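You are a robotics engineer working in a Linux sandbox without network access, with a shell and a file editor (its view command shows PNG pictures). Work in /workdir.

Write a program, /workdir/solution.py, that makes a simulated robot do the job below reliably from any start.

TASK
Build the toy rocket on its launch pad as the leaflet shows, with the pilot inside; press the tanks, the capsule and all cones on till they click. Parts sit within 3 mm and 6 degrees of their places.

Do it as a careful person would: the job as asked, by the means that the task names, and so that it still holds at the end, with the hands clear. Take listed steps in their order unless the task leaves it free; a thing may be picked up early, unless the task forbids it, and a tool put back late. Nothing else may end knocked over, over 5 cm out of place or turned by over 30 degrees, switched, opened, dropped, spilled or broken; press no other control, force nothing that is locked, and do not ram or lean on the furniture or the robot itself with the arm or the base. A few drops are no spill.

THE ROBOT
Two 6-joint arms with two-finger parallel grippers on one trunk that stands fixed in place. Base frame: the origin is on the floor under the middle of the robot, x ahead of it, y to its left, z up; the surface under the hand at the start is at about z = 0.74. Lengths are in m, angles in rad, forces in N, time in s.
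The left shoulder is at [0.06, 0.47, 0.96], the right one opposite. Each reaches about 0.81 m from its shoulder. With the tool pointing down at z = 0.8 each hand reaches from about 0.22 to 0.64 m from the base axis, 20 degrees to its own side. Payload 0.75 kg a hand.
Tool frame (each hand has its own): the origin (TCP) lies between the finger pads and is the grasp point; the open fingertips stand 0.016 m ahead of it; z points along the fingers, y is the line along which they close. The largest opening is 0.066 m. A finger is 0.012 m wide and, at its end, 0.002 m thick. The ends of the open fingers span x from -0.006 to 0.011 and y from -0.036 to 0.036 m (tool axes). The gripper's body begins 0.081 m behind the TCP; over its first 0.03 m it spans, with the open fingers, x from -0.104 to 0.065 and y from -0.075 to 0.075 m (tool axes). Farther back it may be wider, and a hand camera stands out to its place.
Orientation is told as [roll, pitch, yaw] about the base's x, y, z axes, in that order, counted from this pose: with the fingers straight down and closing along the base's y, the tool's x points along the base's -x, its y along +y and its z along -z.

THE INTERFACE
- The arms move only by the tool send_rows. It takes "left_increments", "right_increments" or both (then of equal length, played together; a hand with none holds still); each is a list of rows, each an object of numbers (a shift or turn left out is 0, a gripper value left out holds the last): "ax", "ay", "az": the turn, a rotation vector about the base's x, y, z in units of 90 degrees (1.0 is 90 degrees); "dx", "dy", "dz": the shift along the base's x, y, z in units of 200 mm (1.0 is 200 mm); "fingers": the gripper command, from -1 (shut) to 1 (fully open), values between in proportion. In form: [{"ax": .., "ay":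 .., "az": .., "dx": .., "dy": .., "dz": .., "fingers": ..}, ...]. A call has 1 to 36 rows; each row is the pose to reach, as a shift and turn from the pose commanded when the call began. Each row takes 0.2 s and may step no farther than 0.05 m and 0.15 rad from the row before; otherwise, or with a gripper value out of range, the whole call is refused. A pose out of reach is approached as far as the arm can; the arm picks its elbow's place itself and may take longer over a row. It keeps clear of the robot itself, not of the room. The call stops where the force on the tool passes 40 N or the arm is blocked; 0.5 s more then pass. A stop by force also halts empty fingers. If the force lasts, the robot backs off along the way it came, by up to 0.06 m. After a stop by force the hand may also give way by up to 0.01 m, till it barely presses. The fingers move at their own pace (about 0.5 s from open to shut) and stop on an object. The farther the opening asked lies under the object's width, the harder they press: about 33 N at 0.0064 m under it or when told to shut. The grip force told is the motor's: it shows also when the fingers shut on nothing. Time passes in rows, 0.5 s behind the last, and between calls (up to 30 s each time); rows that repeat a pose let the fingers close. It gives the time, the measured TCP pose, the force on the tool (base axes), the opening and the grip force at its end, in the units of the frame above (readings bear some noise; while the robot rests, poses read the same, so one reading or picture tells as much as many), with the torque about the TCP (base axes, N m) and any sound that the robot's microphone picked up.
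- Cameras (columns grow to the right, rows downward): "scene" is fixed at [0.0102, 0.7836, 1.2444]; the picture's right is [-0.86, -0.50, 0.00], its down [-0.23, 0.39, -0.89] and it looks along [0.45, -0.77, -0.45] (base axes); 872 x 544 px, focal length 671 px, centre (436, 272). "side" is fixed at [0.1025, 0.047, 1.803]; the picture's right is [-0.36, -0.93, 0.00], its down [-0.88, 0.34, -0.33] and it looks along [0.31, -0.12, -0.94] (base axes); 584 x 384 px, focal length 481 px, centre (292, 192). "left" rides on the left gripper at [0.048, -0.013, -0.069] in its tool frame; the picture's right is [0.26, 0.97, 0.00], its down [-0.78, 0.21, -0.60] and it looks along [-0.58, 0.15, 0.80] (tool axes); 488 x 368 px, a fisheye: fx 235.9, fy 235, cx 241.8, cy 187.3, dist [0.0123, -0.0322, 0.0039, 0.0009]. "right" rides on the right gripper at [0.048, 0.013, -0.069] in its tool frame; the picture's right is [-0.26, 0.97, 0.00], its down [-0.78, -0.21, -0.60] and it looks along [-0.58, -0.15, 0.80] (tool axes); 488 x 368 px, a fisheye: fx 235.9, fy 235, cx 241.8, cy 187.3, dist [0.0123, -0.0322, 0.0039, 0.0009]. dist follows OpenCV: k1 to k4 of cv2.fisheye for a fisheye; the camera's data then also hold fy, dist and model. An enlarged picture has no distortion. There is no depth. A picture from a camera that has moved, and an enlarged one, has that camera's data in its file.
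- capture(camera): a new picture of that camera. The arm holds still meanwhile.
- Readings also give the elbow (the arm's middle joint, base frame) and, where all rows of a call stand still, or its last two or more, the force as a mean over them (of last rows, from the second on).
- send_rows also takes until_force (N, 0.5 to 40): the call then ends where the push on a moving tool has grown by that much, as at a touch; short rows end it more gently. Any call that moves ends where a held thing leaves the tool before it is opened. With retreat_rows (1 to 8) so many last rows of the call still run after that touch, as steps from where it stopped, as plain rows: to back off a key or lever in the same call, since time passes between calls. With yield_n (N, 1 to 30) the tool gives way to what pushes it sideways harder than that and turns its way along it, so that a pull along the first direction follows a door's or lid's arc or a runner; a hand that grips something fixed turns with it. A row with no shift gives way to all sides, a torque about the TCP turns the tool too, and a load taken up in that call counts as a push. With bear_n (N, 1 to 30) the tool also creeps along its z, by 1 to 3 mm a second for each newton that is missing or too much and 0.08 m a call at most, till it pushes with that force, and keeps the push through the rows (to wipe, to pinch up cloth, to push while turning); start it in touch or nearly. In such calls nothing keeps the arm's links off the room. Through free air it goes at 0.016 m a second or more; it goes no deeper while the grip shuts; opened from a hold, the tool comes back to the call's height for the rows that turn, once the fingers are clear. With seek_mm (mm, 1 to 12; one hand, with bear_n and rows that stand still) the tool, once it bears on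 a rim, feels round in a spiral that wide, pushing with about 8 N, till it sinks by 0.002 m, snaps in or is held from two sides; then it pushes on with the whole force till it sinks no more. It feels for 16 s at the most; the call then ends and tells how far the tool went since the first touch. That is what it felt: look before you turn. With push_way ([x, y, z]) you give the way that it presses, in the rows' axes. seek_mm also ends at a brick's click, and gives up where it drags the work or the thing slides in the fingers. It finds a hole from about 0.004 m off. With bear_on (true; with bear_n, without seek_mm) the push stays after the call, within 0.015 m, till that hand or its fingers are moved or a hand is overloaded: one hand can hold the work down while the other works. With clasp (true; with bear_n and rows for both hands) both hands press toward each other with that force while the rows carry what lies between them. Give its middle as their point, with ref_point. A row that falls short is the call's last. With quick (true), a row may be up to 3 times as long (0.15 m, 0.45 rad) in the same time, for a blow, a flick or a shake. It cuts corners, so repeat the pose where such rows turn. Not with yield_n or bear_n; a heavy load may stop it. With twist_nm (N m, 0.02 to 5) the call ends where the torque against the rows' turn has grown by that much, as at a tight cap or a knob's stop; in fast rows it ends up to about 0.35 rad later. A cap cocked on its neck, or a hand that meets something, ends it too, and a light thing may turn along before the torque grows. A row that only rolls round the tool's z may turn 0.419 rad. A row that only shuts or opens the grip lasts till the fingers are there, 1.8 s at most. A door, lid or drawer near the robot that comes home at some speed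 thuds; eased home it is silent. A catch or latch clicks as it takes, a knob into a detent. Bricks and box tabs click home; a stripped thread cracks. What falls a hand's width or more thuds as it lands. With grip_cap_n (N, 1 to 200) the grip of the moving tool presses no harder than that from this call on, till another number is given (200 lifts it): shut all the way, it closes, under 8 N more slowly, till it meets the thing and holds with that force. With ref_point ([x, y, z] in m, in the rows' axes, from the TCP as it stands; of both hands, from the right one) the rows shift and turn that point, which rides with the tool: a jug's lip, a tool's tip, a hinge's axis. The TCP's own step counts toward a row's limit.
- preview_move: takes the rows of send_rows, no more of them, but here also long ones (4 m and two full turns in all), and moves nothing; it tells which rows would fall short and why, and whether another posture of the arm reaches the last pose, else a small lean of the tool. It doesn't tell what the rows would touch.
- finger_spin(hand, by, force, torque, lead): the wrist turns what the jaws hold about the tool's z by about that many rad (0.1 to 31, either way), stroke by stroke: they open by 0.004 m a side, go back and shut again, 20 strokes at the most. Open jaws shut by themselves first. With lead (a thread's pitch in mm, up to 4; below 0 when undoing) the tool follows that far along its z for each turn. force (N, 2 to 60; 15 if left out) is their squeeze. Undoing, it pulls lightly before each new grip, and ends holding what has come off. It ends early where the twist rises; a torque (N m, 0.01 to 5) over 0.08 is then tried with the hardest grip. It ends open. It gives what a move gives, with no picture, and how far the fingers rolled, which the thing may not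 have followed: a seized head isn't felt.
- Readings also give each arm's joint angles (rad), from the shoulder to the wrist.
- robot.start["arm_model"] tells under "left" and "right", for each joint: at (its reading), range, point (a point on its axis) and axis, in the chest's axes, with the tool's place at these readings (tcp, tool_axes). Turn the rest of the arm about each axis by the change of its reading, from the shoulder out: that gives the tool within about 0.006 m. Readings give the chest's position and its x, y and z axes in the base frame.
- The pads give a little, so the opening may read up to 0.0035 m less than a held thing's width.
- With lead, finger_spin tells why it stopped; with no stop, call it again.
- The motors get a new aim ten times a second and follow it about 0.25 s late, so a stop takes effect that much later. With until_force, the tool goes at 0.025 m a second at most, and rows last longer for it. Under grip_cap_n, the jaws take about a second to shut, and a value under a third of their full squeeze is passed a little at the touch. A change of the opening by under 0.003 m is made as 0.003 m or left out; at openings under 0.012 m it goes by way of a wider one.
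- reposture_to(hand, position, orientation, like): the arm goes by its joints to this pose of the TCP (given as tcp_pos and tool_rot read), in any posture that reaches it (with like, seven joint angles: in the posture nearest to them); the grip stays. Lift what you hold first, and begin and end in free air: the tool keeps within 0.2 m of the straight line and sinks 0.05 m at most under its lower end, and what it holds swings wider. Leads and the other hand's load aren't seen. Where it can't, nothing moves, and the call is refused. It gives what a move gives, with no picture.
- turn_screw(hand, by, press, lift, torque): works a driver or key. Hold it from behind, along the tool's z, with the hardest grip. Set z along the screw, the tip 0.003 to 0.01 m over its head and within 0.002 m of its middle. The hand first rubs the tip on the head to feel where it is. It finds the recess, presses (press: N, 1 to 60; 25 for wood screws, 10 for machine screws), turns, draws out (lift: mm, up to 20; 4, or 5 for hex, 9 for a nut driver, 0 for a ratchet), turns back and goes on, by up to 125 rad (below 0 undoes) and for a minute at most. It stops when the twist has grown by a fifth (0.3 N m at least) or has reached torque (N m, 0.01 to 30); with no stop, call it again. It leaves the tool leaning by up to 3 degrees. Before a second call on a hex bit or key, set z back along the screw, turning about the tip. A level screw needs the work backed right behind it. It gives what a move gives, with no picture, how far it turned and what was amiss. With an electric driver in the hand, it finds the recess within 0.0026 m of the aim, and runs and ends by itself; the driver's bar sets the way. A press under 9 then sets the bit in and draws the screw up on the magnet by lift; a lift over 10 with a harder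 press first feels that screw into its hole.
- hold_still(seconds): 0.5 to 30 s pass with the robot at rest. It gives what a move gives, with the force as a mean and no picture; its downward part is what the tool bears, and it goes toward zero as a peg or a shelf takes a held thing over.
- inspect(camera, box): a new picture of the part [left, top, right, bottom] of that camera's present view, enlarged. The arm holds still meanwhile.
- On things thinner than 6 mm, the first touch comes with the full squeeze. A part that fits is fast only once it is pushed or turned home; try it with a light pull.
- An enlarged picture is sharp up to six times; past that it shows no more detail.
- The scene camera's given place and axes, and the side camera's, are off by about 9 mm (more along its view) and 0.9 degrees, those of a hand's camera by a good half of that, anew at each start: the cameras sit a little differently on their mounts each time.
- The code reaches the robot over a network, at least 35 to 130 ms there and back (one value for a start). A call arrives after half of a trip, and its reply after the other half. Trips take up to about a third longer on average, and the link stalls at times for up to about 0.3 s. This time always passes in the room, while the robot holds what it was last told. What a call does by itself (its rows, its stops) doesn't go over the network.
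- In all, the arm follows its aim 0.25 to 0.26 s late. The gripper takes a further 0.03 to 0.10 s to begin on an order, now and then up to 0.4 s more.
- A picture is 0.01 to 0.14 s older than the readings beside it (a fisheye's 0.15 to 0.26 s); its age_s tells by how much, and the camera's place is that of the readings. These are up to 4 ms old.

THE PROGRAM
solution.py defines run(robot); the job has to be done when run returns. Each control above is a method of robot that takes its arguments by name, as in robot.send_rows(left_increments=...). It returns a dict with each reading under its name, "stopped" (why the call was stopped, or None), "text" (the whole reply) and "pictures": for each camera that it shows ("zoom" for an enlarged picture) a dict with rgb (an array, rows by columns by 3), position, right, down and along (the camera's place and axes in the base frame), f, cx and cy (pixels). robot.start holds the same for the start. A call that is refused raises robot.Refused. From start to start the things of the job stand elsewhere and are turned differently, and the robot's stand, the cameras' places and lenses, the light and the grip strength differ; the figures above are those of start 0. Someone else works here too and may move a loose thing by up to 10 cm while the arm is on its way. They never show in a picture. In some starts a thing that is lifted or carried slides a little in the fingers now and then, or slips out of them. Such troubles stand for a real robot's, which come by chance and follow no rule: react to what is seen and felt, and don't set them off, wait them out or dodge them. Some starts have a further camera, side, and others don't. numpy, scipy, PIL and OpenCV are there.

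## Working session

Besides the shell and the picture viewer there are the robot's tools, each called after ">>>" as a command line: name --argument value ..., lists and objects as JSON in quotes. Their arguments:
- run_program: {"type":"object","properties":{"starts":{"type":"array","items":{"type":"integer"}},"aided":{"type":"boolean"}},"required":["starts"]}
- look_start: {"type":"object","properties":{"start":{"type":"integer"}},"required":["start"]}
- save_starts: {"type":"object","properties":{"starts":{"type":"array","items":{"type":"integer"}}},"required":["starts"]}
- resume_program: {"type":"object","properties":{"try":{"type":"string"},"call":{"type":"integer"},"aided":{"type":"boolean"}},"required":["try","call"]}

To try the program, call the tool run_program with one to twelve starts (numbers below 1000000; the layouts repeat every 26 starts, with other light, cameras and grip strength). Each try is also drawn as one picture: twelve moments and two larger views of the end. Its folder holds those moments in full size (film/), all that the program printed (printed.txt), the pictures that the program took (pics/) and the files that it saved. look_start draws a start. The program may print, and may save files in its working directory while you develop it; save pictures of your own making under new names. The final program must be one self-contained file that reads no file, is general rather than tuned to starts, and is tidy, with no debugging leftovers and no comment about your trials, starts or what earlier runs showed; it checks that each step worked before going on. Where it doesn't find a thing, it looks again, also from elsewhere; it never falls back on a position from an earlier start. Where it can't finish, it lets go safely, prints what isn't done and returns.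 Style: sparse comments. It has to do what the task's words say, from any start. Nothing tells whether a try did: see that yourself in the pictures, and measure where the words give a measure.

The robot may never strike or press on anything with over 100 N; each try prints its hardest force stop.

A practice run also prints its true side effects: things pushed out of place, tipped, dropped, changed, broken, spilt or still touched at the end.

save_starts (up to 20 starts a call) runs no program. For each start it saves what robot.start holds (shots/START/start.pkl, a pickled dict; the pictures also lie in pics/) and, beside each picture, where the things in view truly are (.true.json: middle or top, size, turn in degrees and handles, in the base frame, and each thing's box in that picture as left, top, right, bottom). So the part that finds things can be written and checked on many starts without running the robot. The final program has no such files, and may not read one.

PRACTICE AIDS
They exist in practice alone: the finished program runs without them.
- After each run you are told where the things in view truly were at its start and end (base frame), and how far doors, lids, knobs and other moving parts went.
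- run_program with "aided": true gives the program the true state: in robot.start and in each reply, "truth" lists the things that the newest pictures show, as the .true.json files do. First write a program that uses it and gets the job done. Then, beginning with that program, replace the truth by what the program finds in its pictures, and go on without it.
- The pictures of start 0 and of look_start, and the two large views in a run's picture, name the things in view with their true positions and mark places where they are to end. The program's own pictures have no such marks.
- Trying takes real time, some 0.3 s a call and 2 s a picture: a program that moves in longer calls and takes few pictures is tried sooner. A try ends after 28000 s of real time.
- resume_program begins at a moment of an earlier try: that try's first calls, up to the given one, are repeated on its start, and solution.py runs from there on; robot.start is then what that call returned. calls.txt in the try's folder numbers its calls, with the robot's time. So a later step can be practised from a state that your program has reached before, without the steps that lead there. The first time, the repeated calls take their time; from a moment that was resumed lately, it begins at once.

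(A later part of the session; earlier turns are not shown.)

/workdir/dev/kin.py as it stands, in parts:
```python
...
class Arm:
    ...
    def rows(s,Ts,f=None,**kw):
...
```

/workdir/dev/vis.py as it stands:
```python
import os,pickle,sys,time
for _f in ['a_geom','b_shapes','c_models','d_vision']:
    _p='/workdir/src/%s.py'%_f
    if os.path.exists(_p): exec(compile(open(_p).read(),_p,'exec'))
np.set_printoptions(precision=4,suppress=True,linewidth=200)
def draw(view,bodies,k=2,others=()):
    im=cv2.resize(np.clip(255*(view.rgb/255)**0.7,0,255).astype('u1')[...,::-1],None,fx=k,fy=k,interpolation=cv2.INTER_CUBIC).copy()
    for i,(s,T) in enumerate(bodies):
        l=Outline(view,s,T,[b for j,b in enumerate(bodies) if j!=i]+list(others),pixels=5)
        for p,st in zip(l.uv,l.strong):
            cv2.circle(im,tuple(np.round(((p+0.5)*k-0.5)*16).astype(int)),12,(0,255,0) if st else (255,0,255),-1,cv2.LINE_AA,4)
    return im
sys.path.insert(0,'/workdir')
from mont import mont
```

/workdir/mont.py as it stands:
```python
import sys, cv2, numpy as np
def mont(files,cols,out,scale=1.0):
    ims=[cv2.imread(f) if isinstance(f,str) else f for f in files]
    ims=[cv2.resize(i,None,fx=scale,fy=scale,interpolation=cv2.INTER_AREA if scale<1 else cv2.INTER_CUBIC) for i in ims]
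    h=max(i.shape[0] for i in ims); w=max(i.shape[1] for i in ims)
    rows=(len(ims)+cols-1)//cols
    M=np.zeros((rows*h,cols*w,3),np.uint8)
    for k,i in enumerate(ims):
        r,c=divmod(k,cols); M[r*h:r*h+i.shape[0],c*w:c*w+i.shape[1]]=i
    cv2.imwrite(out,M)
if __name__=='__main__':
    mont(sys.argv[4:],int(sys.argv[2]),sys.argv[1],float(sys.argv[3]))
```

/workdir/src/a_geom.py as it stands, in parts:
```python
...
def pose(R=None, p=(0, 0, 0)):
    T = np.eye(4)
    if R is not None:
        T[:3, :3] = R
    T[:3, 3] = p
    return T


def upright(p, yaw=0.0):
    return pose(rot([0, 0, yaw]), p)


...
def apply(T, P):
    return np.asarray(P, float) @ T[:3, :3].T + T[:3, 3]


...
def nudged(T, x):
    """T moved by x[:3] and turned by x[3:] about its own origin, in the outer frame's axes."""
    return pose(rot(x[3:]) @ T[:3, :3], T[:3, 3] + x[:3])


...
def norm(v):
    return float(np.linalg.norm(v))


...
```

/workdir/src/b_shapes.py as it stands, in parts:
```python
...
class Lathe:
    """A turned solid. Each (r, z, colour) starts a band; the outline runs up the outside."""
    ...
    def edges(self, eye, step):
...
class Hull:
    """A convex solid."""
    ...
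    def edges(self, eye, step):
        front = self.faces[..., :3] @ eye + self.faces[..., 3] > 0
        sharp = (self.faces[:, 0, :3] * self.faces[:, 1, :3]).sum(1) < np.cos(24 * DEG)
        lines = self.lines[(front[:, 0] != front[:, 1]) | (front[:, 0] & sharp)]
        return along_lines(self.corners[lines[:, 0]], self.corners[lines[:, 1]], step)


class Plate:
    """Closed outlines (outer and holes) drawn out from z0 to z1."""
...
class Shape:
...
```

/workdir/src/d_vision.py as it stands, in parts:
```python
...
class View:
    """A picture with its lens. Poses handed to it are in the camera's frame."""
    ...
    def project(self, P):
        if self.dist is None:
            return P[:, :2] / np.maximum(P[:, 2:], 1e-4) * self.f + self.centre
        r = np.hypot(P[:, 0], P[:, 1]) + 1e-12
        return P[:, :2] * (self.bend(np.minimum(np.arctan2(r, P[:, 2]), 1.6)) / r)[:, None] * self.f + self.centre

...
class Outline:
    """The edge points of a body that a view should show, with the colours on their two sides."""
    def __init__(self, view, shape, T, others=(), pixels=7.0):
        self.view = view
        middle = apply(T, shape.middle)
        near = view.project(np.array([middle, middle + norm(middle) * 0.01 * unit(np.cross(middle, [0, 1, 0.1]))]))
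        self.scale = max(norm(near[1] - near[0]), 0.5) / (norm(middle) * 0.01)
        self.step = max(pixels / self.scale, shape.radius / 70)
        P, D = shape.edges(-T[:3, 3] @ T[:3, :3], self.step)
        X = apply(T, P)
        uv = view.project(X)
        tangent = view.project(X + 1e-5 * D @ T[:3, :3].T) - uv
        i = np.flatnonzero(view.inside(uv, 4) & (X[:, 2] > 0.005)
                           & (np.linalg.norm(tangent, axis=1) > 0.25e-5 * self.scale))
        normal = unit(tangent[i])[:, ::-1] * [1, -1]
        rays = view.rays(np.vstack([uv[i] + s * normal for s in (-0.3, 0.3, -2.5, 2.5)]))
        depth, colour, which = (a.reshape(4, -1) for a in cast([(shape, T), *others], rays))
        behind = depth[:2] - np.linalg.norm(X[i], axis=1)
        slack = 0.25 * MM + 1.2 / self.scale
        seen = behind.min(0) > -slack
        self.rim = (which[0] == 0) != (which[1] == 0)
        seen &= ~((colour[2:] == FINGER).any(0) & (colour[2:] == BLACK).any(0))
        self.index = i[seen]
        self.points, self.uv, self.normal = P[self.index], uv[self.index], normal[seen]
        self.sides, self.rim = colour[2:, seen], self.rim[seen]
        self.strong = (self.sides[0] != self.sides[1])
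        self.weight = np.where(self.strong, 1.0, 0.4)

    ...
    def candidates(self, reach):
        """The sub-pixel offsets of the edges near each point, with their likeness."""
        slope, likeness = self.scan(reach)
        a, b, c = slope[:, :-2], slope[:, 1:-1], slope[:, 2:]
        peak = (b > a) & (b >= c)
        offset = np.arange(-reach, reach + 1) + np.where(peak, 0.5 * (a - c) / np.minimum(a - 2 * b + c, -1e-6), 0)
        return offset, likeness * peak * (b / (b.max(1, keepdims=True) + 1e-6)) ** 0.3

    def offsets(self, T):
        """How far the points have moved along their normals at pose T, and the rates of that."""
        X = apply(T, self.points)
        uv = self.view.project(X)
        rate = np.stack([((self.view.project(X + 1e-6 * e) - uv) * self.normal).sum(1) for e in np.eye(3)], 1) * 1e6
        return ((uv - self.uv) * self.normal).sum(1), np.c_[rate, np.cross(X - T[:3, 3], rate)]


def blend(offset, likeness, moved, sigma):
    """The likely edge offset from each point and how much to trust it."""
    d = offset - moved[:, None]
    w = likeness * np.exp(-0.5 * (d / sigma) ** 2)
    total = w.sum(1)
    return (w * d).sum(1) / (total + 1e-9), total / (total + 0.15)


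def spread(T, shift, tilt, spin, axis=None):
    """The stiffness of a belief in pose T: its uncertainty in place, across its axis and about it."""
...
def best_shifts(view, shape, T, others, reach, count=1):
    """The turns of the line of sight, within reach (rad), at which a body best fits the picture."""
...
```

View /workdir/v/a.png

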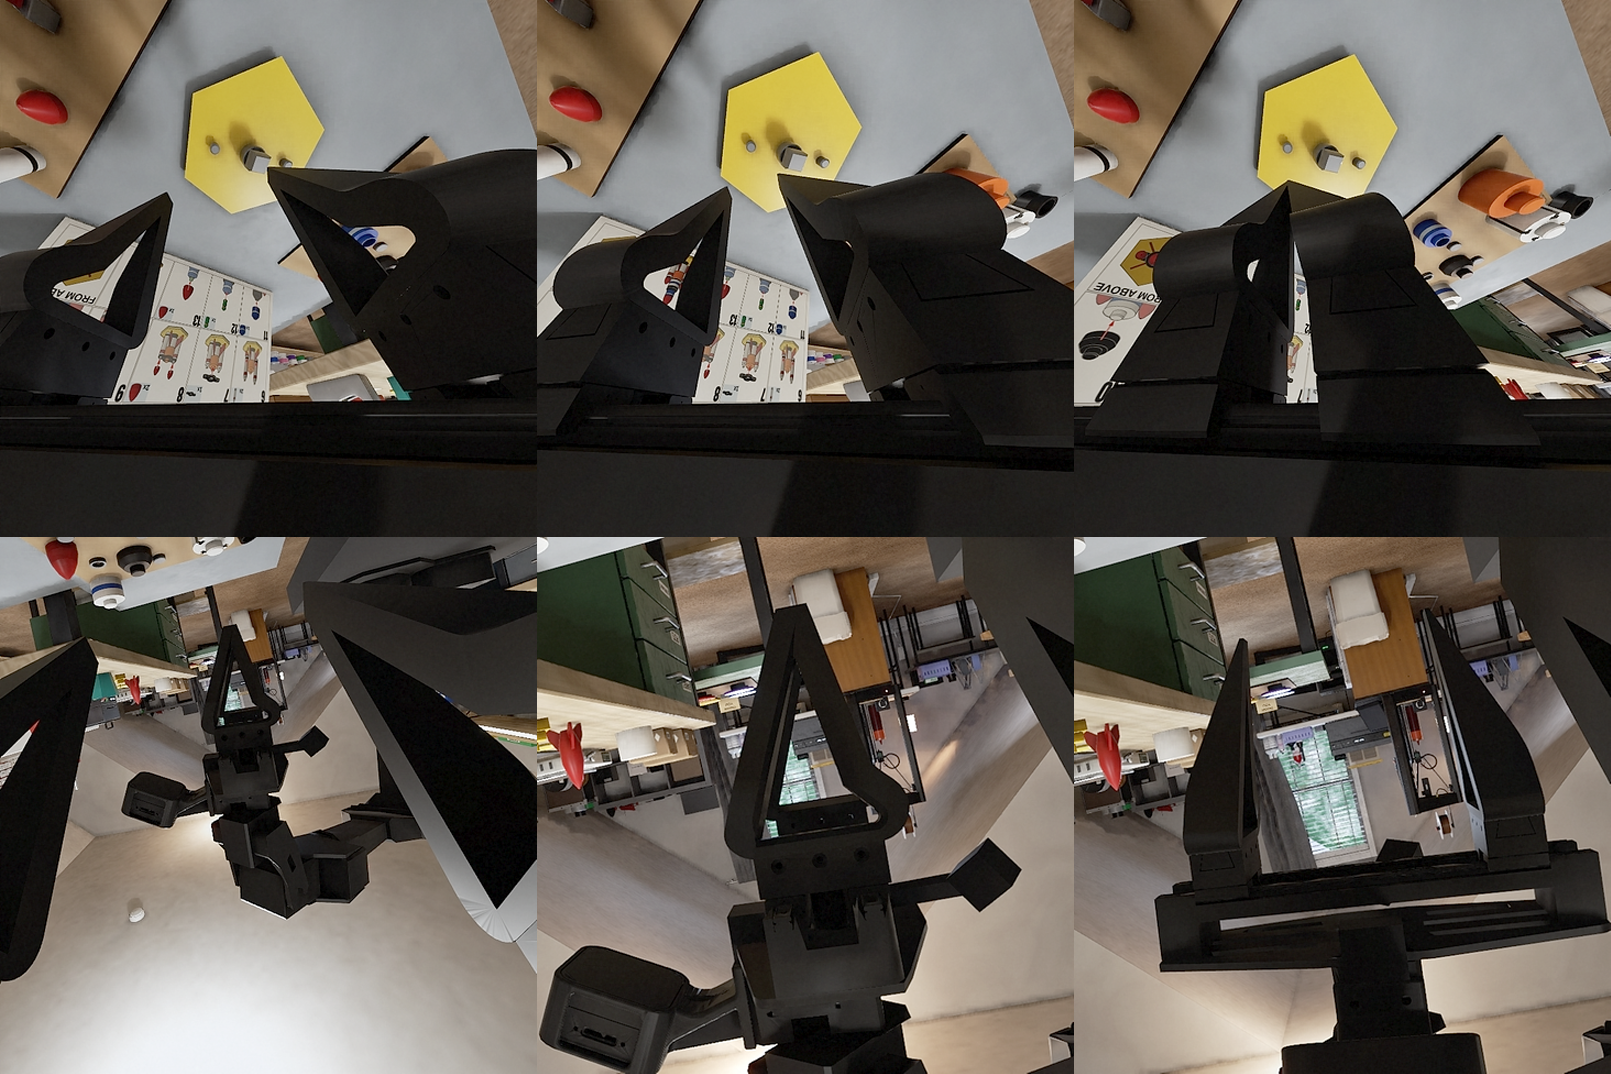

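View /workdir/v/b.png

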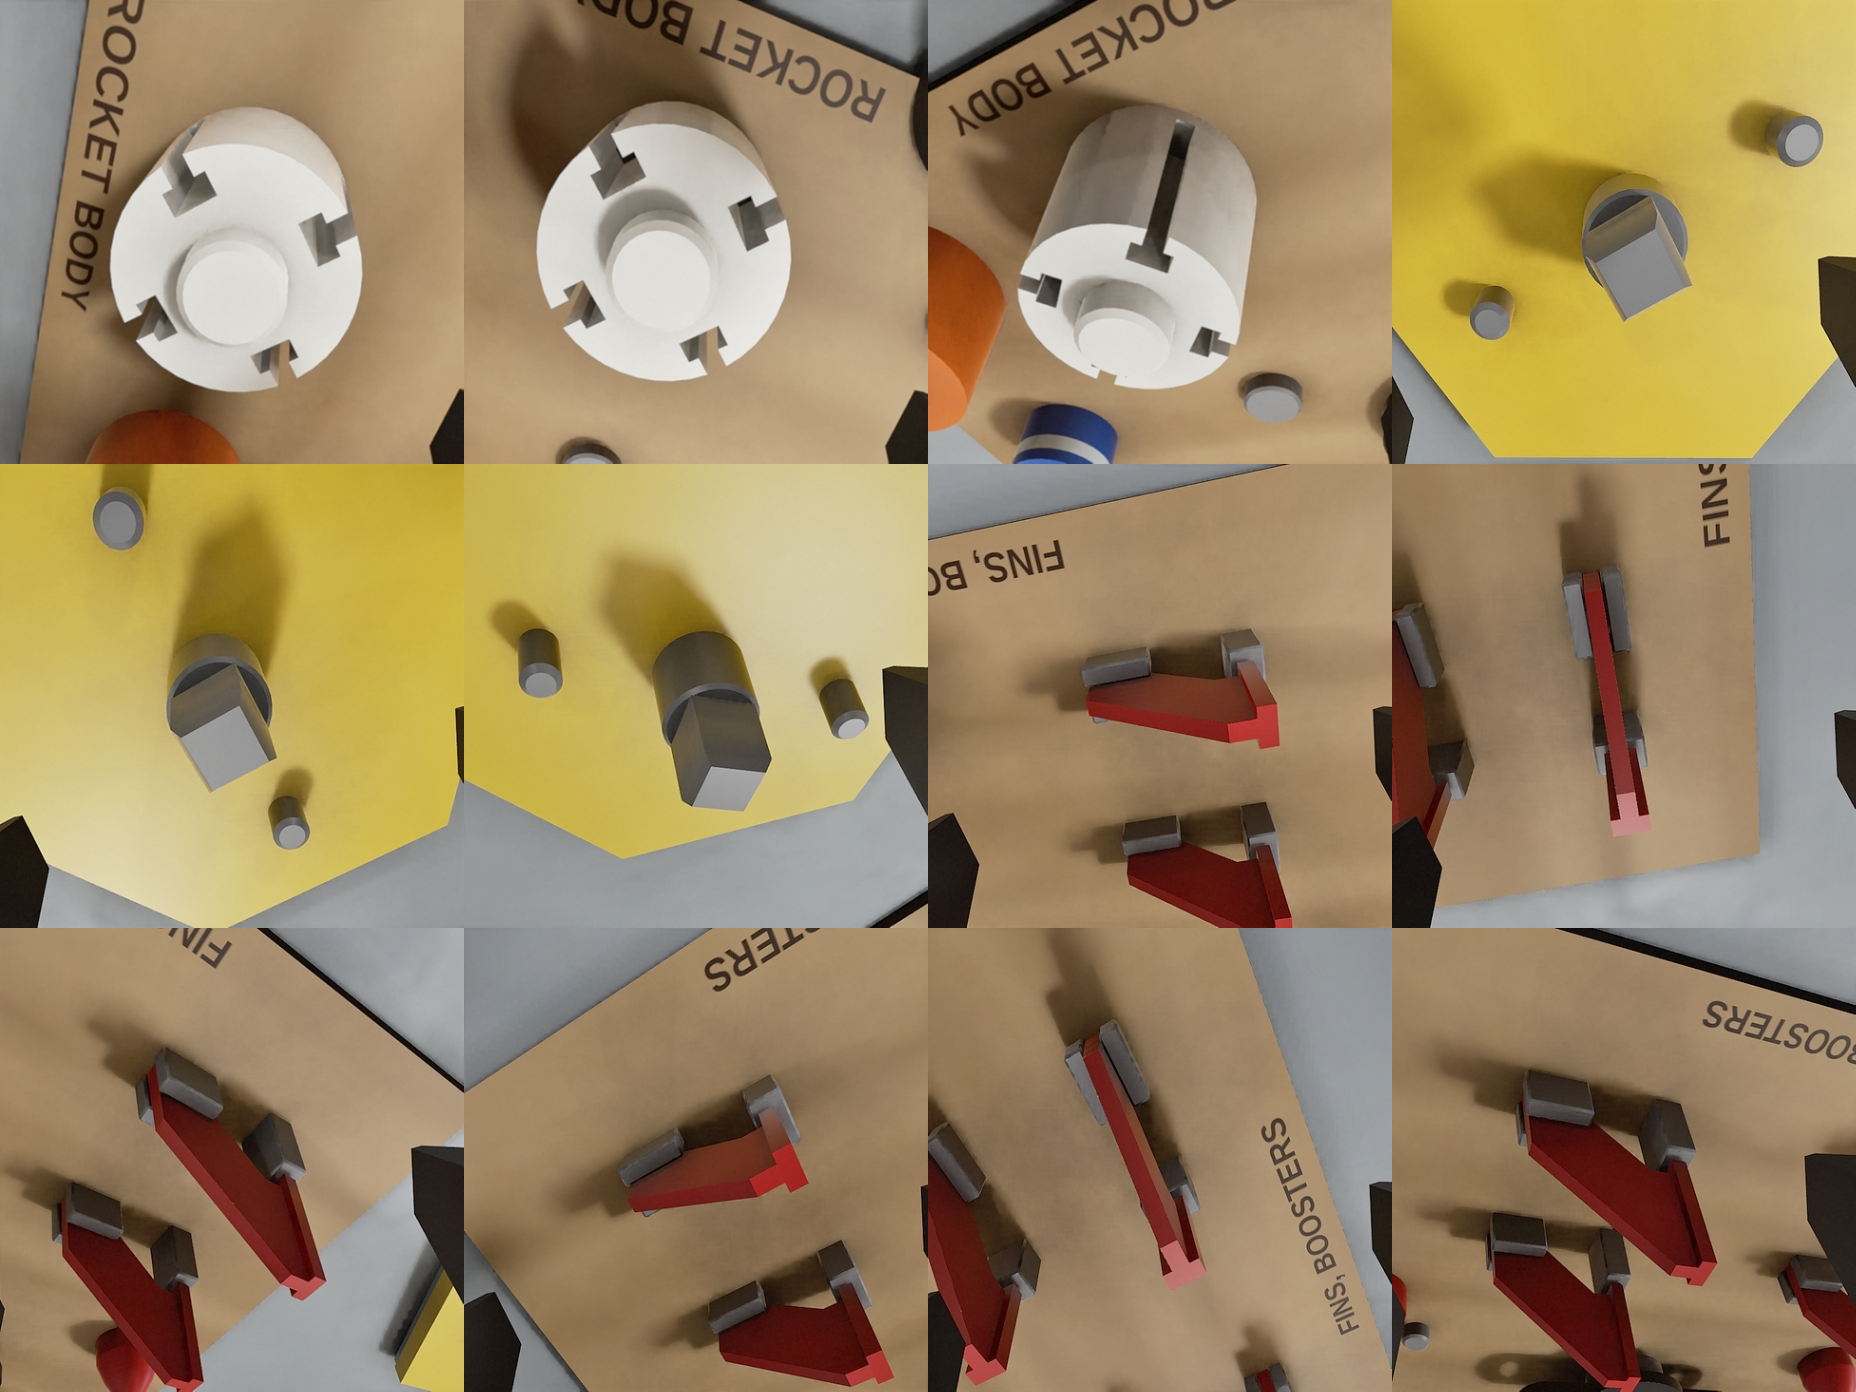

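```bash
cd /workdir; python3 - <<'E'
import pickle,cv2,numpy as np
from mont import mont
log=pickle.load(open('runs/008_start3/log.pkl','rb'))
g=lambda l:(255*(l['pic']['rgb'][...,::-1]/255)**0.6).astype('u1')
mont([g(log[i]) for i in (31,33,34,37,40,43,46,49,59,61,64,67)],4,'v/b.png',0.95)
E
```

```text
(no output)
```

View /workdir/v/b.png

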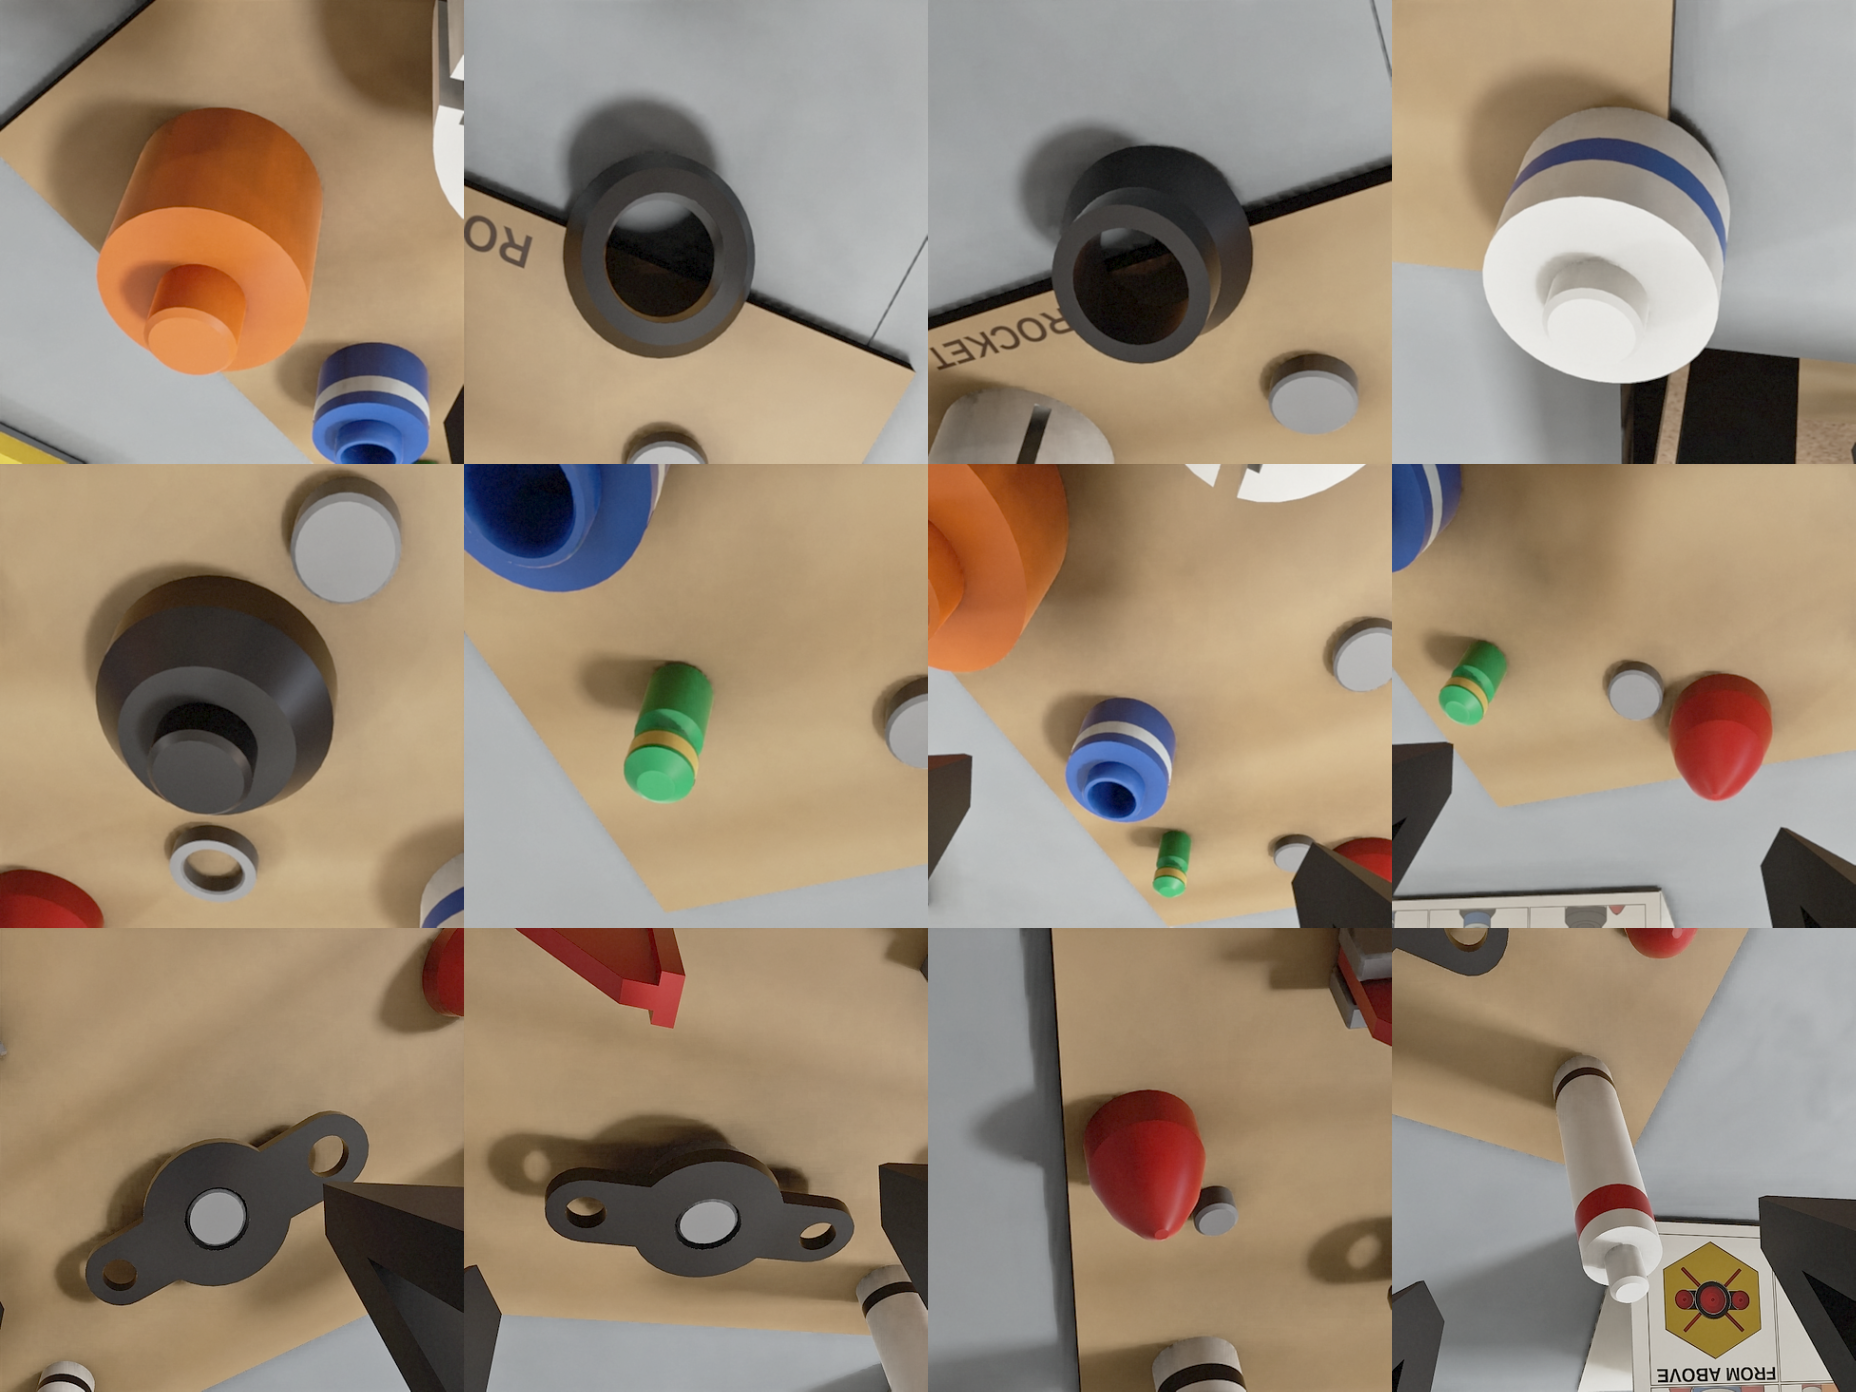

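```bash
cd /workdir/dev; cat > pmodels.py <<'E'
from vis import *
def hexa(R,z0,z1): return [(R*np.cos(a),R*np.sin(a),z) for a in np.pi/6+np.arange(6)*np.pi/3 for z in (z0,z1)]
def sq(h,z): return [(x*h,y*h,z) for x in (-1,1) for y in (-1,1)]
def stud(r,z0,z1,c,col,cz=None): return [(r,z0,col),(r,z1-(cz or c),col),(r-c,z1,col),(0,z1,col)]
def arc(r,a0,a1,n,c=(0,0)): return [(c[0]+r*np.cos(a),c[1]+r*np.sin(a)) for a in np.linspace(a0,a1,n)]
M={}
def model(fixed=(),**p):
    def d(f): M[f.__name__]=(f,p,fixed); return f
    return d
class P(dict): __getattr__=dict.__getitem__
@model(fixed=('R','top'),R=80,z0=5,z1=15,r=11.5,zc=35,cc=1,h=8,zt=51,ht=6.5,top=57,pr=4.6,pz=29,pc=1.3,px=42)
def pad(p): return Shape(Hull(hexa(p.R,p.z0,p.z1),YELLOW),Lathe(stud(p.r,p.z1,p.zc,p.cc,GREY)),Hull(sq(p.h,p.zc)+sq(p.h,p.zt)+sq(p.ht,p.top),GREY),
      *[Lathe(stud(p.pr,p.z1,p.pz,p.pc,GREY),(s*p.px,0)) for s in (-1,1)])
@model(fixed=('top','zb'),R=25.7,h=44,top=54,r=10,c=1.5,n=2.6,w=5.2,r1=20.5,r0=16,zb=4)
def tail(p):
    loop=[]; a=np.arcsin(p.n/p.R)
    for k in range(4):
        t=np.pi/4+k*np.pi/2; R=rot([0,0,t])[:2,:2]
        loop+=[R@q for q in [(p.r1,-p.n),(p.r1,-p.w),(p.r0,-p.w),(p.r0,p.w),(p.r1,p.w),(p.r1,p.n)]+arc(p.R,a,np.pi/2-a,9)]
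    return Shape(Plate([loop],0,p.h,WHITE),Lathe(stud(p.r,p.h,p.top,p.c,WHITE)))
@model(fixed=('R',),R=26,h=40,top=56,r=10,c=1.5)
def fuel(p): return Shape(Lathe([(0,0,ORANGE),(p.R,0,ORANGE),(p.R,p.h,ORANGE)]+stud(p.r,p.h,p.top,p.c,ORANGE)))
@model(fixed=('R',),R=26,h=32,top=42,r=10,c=1.5,b0=12,b1=20)
def oxy(p): return Shape(Lathe([(0,0,WHITE),(p.R,0,WHITE),(p.R,p.b0,BLUE),(p.R,p.b1,WHITE),(p.R,p.h,WHITE)]+stud(p.r,p.h,p.top,p.c,WHITE)))
@model(fixed=('R',),R=26,h0=9,R1=18,h=20,top=30,r=10,c=1.5)
def adapter(p): return Shape(Lathe([(0,0,BLACK),(p.R,0,BLACK),(p.R,p.h0,BLACK),(p.R1,p.h,BLACK)]+stud(p.r,p.h,p.top,p.c,BLACK)))
@model(fixed=('R',),R=18,b0=12,b1=19,h=26,top=34,r=10.5,c=0.8,ri=8)
def capsule(p): return Shape(Lathe([(0,0,BLUE),(p.R,0,BLUE),(p.R,p.b0,WHITE),(p.R,p.b1,BLUE),(p.R,p.h,BLUE),(p.r,p.h,BLUE),(p.r,p.top-p.c,BLUE),(p.r-p.c,p.top,BLUE),(p.ri,p.top,BLUE),(p.ri,14,BLUE),(0,14,BLUE)]))
def ogive(p): return Shape(Lathe([(0,0,RED),(p.R,0,RED)]+[(p.rt+(p.R-p.rt)*(1-p.a*s-(1-p.a)*s**p.e),p.h+(p.top-p.h)*s,RED) for s in np.linspace(0,1,8)]+[(0,p.top,RED)]))
@model(fixed=('R',),R=18,h=10,top=42,rt=1.5,a=0.15,e=2.2)
def nose(p): return ogive(p)
@model(fixed=('R',),R=13,h=9,top=30,rt=1.5,a=0.15,e=2.2)
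def cone(p): return ogive(p)
@model(fixed=('top',),R=7.4,h=17,rn=5,zn=20,Rh=7.4,b0=23,b1=26.5,h2=28,rt=3.5,top=32,c=1)
def pilot(p): return Shape(Lathe([(0,0,GREEN),(p.R-p.c,0,GREEN),(p.R,p.c,GREEN),(p.R,p.h,GREEN),(p.rn,p.zn,GREEN),(p.Rh,p.b0,YELLOW),(p.Rh,p.b1,GREEN),(p.Rh,p.h2,GREEN),(p.rt,p.top,GREEN),(0,p.top,GREEN)]))
@model(fixed=('top',),R=13,k0=9,k1=15,r0=86,r1=98,h=105,top=119,r=5,c=1.3)
def booster(p): return Shape(Lathe([(0,0,WHITE),(p.R,0,WHITE),(p.R,p.k0,BLACK),(p.R,p.k1,WHITE),(p.R,p.r0,RED),(p.R,p.r1,WHITE),(p.R,p.h,WHITE)]+stud(p.r,p.h,p.top,p.c,WHITE)))
@model(fixed=('R',),R=22,r1=17,h=14,r2=17,top=20,ri=12.6)
def bell(p): return Shape(Lathe([(p.ri,0,BLACK),(p.R,0,BLACK),(p.r1,p.h,BLACK),(p.r2,p.top,BLACK),(p.ri,p.top,BLACK),(p.ri,0,BLACK)]))
@model(fixed=('R',),R=26,w=12,x=42,rh=6,rc=11,t=6)
def yoke(p):
    a=np.arcsin(p.w/p.R); half=arc(p.w,-np.pi/2,np.pi/2,11,(p.x,0))+arc(p.R,a,np.pi-a,14)
    return Shape(Plate([half+[(-x,-y) for x,y in half],arc(p.rc,0,2*np.pi,21)[:-1]]+[arc(p.rh,0,2*np.pi,15,(s*p.x,0))[:-1] for s in (-1,1)],0,p.t,BLACK))
@model(fixed=('top','L'),L=43,top=61.5,t=2,w=4.5,d=3.5,zr=22,xt=10,zo=16,xb=30,xk=10)
def fin(p):
    # origin: back of the rail, at the foot's level; x outward
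    side=[(p.d,p.top),(p.xt,p.top),(p.L,p.zo),(p.L,0),(p.xb,0),(p.xk,p.zr),(p.d,p.zr)]
    ex=lambda pts:[(x,s*p.t,z) for x,z in pts for s in (-1,1)]
    return Shape(Hull([(x,s*p.w,z) for x in (0,p.d) for s in (-1,1) for z in (p.zr,p.top)],RED),Hull(ex(side[:6]),RED),Hull(ex([(p.d-0.5,p.top),(p.xk+0.01,p.top-0.01),(p.xk+0.01,p.zr+0.01),(p.d-0.5,p.zr)]),RED))
def make(n,p=None): return M[n][0](P(p or M[n][1]))
def shapefit(n,obs,p=None,iters=(8,6,4,3,3,2),fixed=None,sd=2.0):
    """obs: list of [view,T,others]"""
    f,p0,fx=M[n]; p=dict(p or p0); keys=[k for k in p if k not in (fixed or fx)]; K=len(keys); N=len(obs); start=dict(p)
    for reach in iters:
        S=make(n,p); Sd=[make(n,{**p,k:p[k]+1e-4}) for k in keys]; rows=[]
        for v,T,oth in obs:
            l=Outline(v,S,T,oth,4.0); eye=-T[:3,3]@T[:3,:3]; _,J=l.offsets(T); P0=S.edges(eye,l.step)[0]
            cols=[]
            for s in Sd:
                Pn=s.edges(eye,l.step)[0]
                d=(Pn-P0)[l.index]/1e-4 if len(Pn)==len(P0) else 0*l.points
                d[np.linalg.norm(d,axis=1)>0.03]=0
                cols.append(((d@T[:3,:3].T)*J[:,:3]).sum(1))
            rows.append((l,np.array(cols).T,J,*l.candidates(reach)))
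        x=np.zeros(K+6*N)
        for sigma in np.geomspace(reach*0.5,0.8,6):
            H=np.diag(np.r_[[1/sd**2]*K,np.tile([1/0.01**2]*3+[1/0.1**2]*3,N)]); g=-H@x; g[:K]+=np.array([start[k]-p[k] for k in keys])/sd**2
            for i,(l,A,J,off,lk) in enumerate(rows):
                B=np.zeros((len(A),len(x))); B[:,:K]=A; B[:,K+6*i:K+6*i+6]=J
                e,t=blend(off,lk,B@x,sigma); w=t/sigma**2; H+=B.T@(B*w[:,None]); g+=B.T@(w*e)
            x+=np.linalg.solve(H,g)
        for i,k in enumerate(keys): p[k]+=x[i]
        for i,o in enumerate(obs): o[1]=nudged(o[1],x[K+6*i:K+6*i+6])
    s=np.sqrt(np.diag(np.linalg.inv(H)))
    print(n,', '.join(f"{k}={p[k]:.2f}"+(f"({s[keys.index(k)]:.2f})" if k in keys else '') for k in p))
    return p
def locate(v,S,T0,reach=8*DEG,yaws=(0,),others=[],depths=(1,)):
    best=None
    for y in yaws:
      for dd in depths:
        T1=T0@upright([0,0,0],y); T1[:3,3]*=dd
        for R in best_shifts(v,S,T1,others,reach,2):
            T=pose(R)@T1; f=Fit(S,T,[(v,np.eye(4),others)],T,spread(T,0.015,0.08,0.1),(20,12,8,4,3))
            if best is None or f.score>best.score: best=f
    return best
def crop(v,S,T,k=2,size=460):
    im=draw(v,[(S,T)],k); uv=v.project(apply(T,S.corners))*k; lo=uv.min(0)-15; hi=uv.max(0)+15; c=(lo+hi)/2; r=(hi-lo).max()/2
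    k2=size/(2*r)*k; im=draw(v,[(S,T)],k2); c=c*k2/k
    return cv2.getRectSubPix(im,(size,size),(float(c[0]),float(c[1])))
E
cat > t_shape.py <<'E'
from pmodels import *
import json,glob
log=pickle.load(open('/workdir/runs/008_start3/log.pkl','rb'))
def pic(f):
    p={k:np.array(v) if isinstance(v,list) else v for k,v in json.load(open(f+'.json')).items()}; p['rgb']=cv2.imread(f+'.png')[...,::-1]; return p
Z=lambda i:pic('/workdir/runs/003_start0/pics/%03d_zoom'%i)
U=lambda x,y,yaw=0,z=0.746:upright([x,y,z],yaw*DEG)
def F(x,y,yaw): return U(x,y,yaw)@pose(None,[-0.0215,0,0])
jobs=dict(pad=[([50,51,52],U(.394,-.096,-73,.74)),([Z(6)],U(.454,-.064,-80,.74))],
 tail=[([26,27,28],U(.322,.217,-90)),([Z(7)],U(.361,.303,-5))],fuel=[([29,30,31],U(.322,.129)),([Z(7)],U(.368,.177))],
 bell=[([32,33,34],U(.27,.284,0,.745)),([Z(7)],U(.379,.411,0,.744))],oxy=[([35,36,37],U(.511,.342)),([Z(7)],U(.577,.384))],
 adapter=[([38,39,40],U(.436,.274)),([Z(7)],U(.452,.265))],pilot=[([41,42,43],U(.464,.122)),([Z(7)],U(.526,.288))],
 capsule=[([44,45,46],U(.404,.129)),([Z(7)],U(.452,.177))],nose=[([47,48,49],U(.523,.21)),([Z(7)],U(.535,.2))],
 yoke=[([59,60,61],U(.447,-.391,-107,.76))],cone=[([62,63,64],U(.368,-.49)),([Z(8)],U(.473,-.226))],
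 booster=[([65,66,67],U(.517,-.308)),([Z(8)],U(.538,-.212)),([Z(8)],U(.58,-.408))],
 fin=[([53,54,55],F(.334,-.291,-107)),([56,57,58],F(.298,-.406,-107))])
out=pickle.load(open('shapes.pkl','rb')) if os.path.exists('shapes.pkl') else {}
ims=[]
for n in sys.argv[1:]:
    S=make(n); obs=[]
    for ids,W in jobs[n]:
        for i in ids:
            v=View(log[i]['pic'] if isinstance(i,int) else i); hand=isinstance(i,int)
            f=locate(v,S,inv(v.told)@W,10*DEG if hand else 2*DEG,depths=(0.93,1,1.07) if hand else (1,)); obs.append([v,f.T,[]])
    p=shapefit(n,obs); out[n]=(p,[(o[1]) for o in obs]); S=make(n,p)
    ims+=[crop(v,S,T) for v,T,_ in (obs[-2:] if len(sys.argv)>2 else obs)]
pickle.dump(out,open('shapes.pkl','wb')); mont(ims,4 if len(ims)>6 else 3,'/workdir/v/a.png')
E
python3 t_shape.py pad tail fuel bell oxy adapter
```

```text
pad R=80.00, z0=5.88(0.05), z1=15.91(0.04), r=10.98(0.02), zc=35.91(0.05), cc=0.00(0.02), h=8.03(0.01), zt=53.78(0.10), ht=6.53(0.02), top=57.00, pr=5.02(0.02), pz=29.89(0.05), pc=1.53(0.02), px=41.02(0.03)
tail R=25.95(0.06), h=44.04(0.03), top=54.00, r=10.96(0.03), c=1.51(0.02), n=2.34(0.01), w=4.72(0.02), r1=21.40(0.05), r0=16.50(0.04), zb=4.00
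fuel R=26.00, h=39.84(0.15), top=55.87(0.17), r=11.00(0.01), c=1.52(0.02)
bell R=22.00, r1=15.74(0.27), h=13.37(0.59), r2=16.90(0.02), top=19.77(0.10), ri=12.45(0.02)
oxy R=26.00, h=31.95(0.09), top=41.93(0.11), r=10.99(0.01), c=1.51(0.02), b0=11.81(0.07), b1=19.64(0.08)
adapter R=26.00, h0=10.90(0.07), R1=19.03(0.01), h=19.97(0.07), top=29.98(0.09), r=11.02(0.01), c=1.50(0.02)
```

View /workdir/v/a.png

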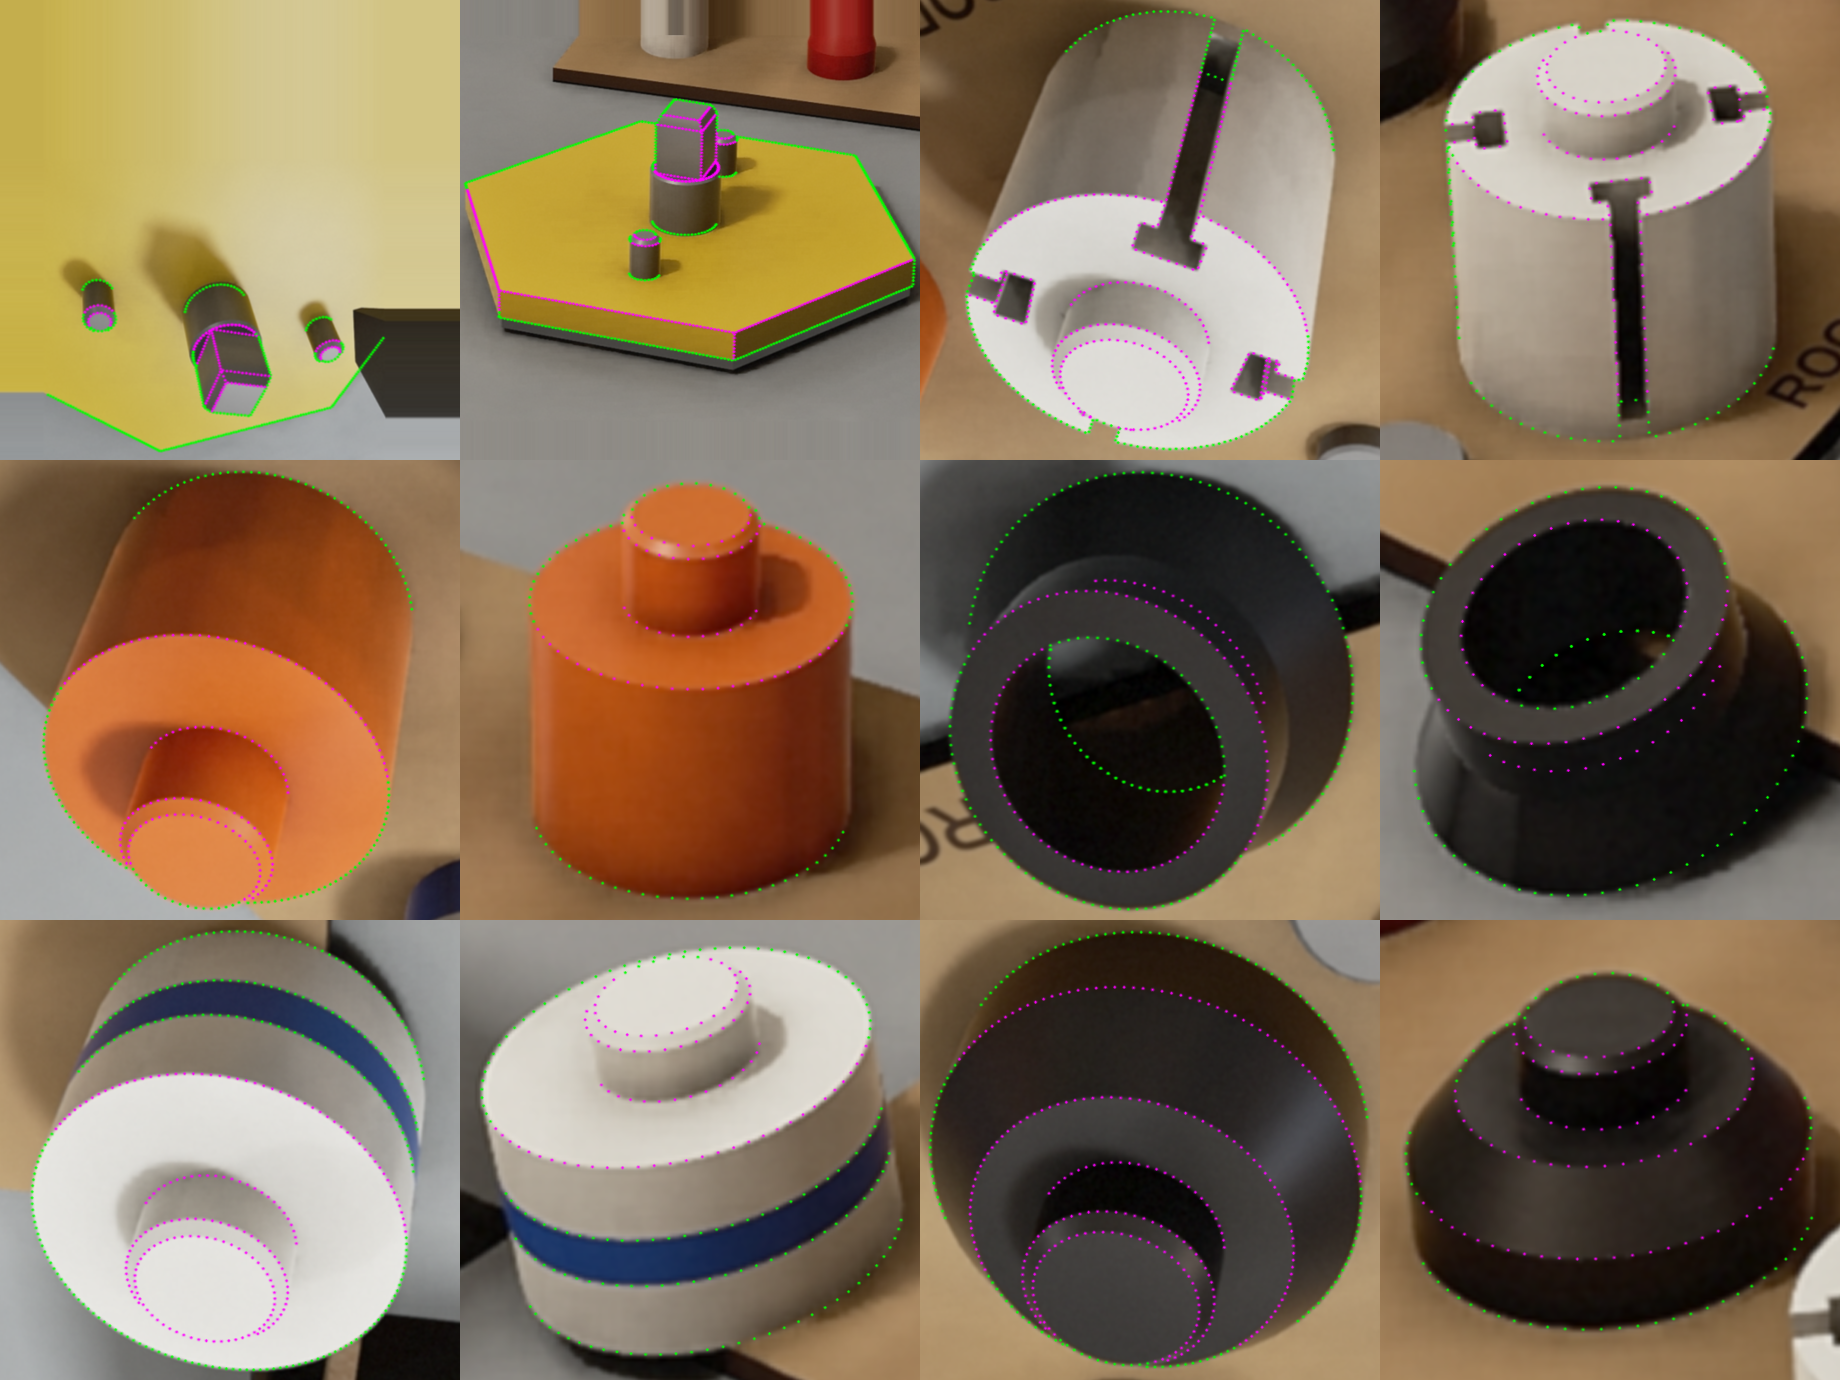

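```bash
cd /workdir/dev; sed -i 's/seen = behind.min(0) > -slack/seen = behind.max(0) > -slack/' ../src/d_vision.py
sed -i "s/@model(fixed=('R',),R=22,r1=17,h=14,r2=17,top=20,ri=12.6)/@model(fixed=('R',),R=22,r1=17,h=12,r2=17,top=20,ri=12.5)/; s/R=18,b0=12,b1=19,h=26,top=34,r=10.5,c=0.8,ri=8/R=19,b0=12,b1=19,h=28,top=36,r=11,c=0.8,ri=8.3/; s/R=18,h=10,top=42/R=19,h=10,top=44/" pmodels.py
python3 t_shape.py bell pilot capsule nose yoke cone booster fin
```

```text
bell R=22.00, r1=16.71(0.06), h=11.02(0.13), r2=17.01(0.02), top=19.73(0.07), ri=12.49(0.01)
pilot R=7.39(0.05), h=16.80(0.09), rn=4.00(1.01), zn=21.25(0.83), Rh=7.34(0.06), b0=23.90(0.08), b1=28.15(0.06), h2=28.15(0.06), rt=3.89(0.04), top=32.00, c=0.00(0.04)
capsule R=19.00, b0=14.76(0.14), b1=21.04(0.15), h=26.05(0.15), top=34.85(0.16), r=9.21(0.03), c=0.01(0.04), ri=9.20(0.03)
nose R=19.00, h=10.07(0.62), top=42.97(0.39), rt=1.66(0.09), a=0.46(0.04), e=3.08(0.22)
yoke R=26.00, w=13.01(0.02), x=40.99(0.05), rh=6.61(0.02), rc=11.44(0.02), t=5.93(0.05)
cone R=13.00, h=9.62(0.36), top=30.90(0.23), rt=1.35(0.03), a=0.50(0.04), e=3.23(0.24)
booster R=12.91(0.03), k0=9.89(0.10), k1=15.71(0.10), r0=83.90(0.08), r1=95.75(0.08), h=104.03(0.05), top=119.00, r=5.92(0.02), c=1.47(0.03)
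fin L=43.00, top=61.50, t=1.96(0.01), w=4.11(0.02), d=3.76(0.02), zr=20.55(0.16), xt=9.42(0.04), zo=15.16(0.16), xb=22.97(0.14), xk=9.41(0.04)
```

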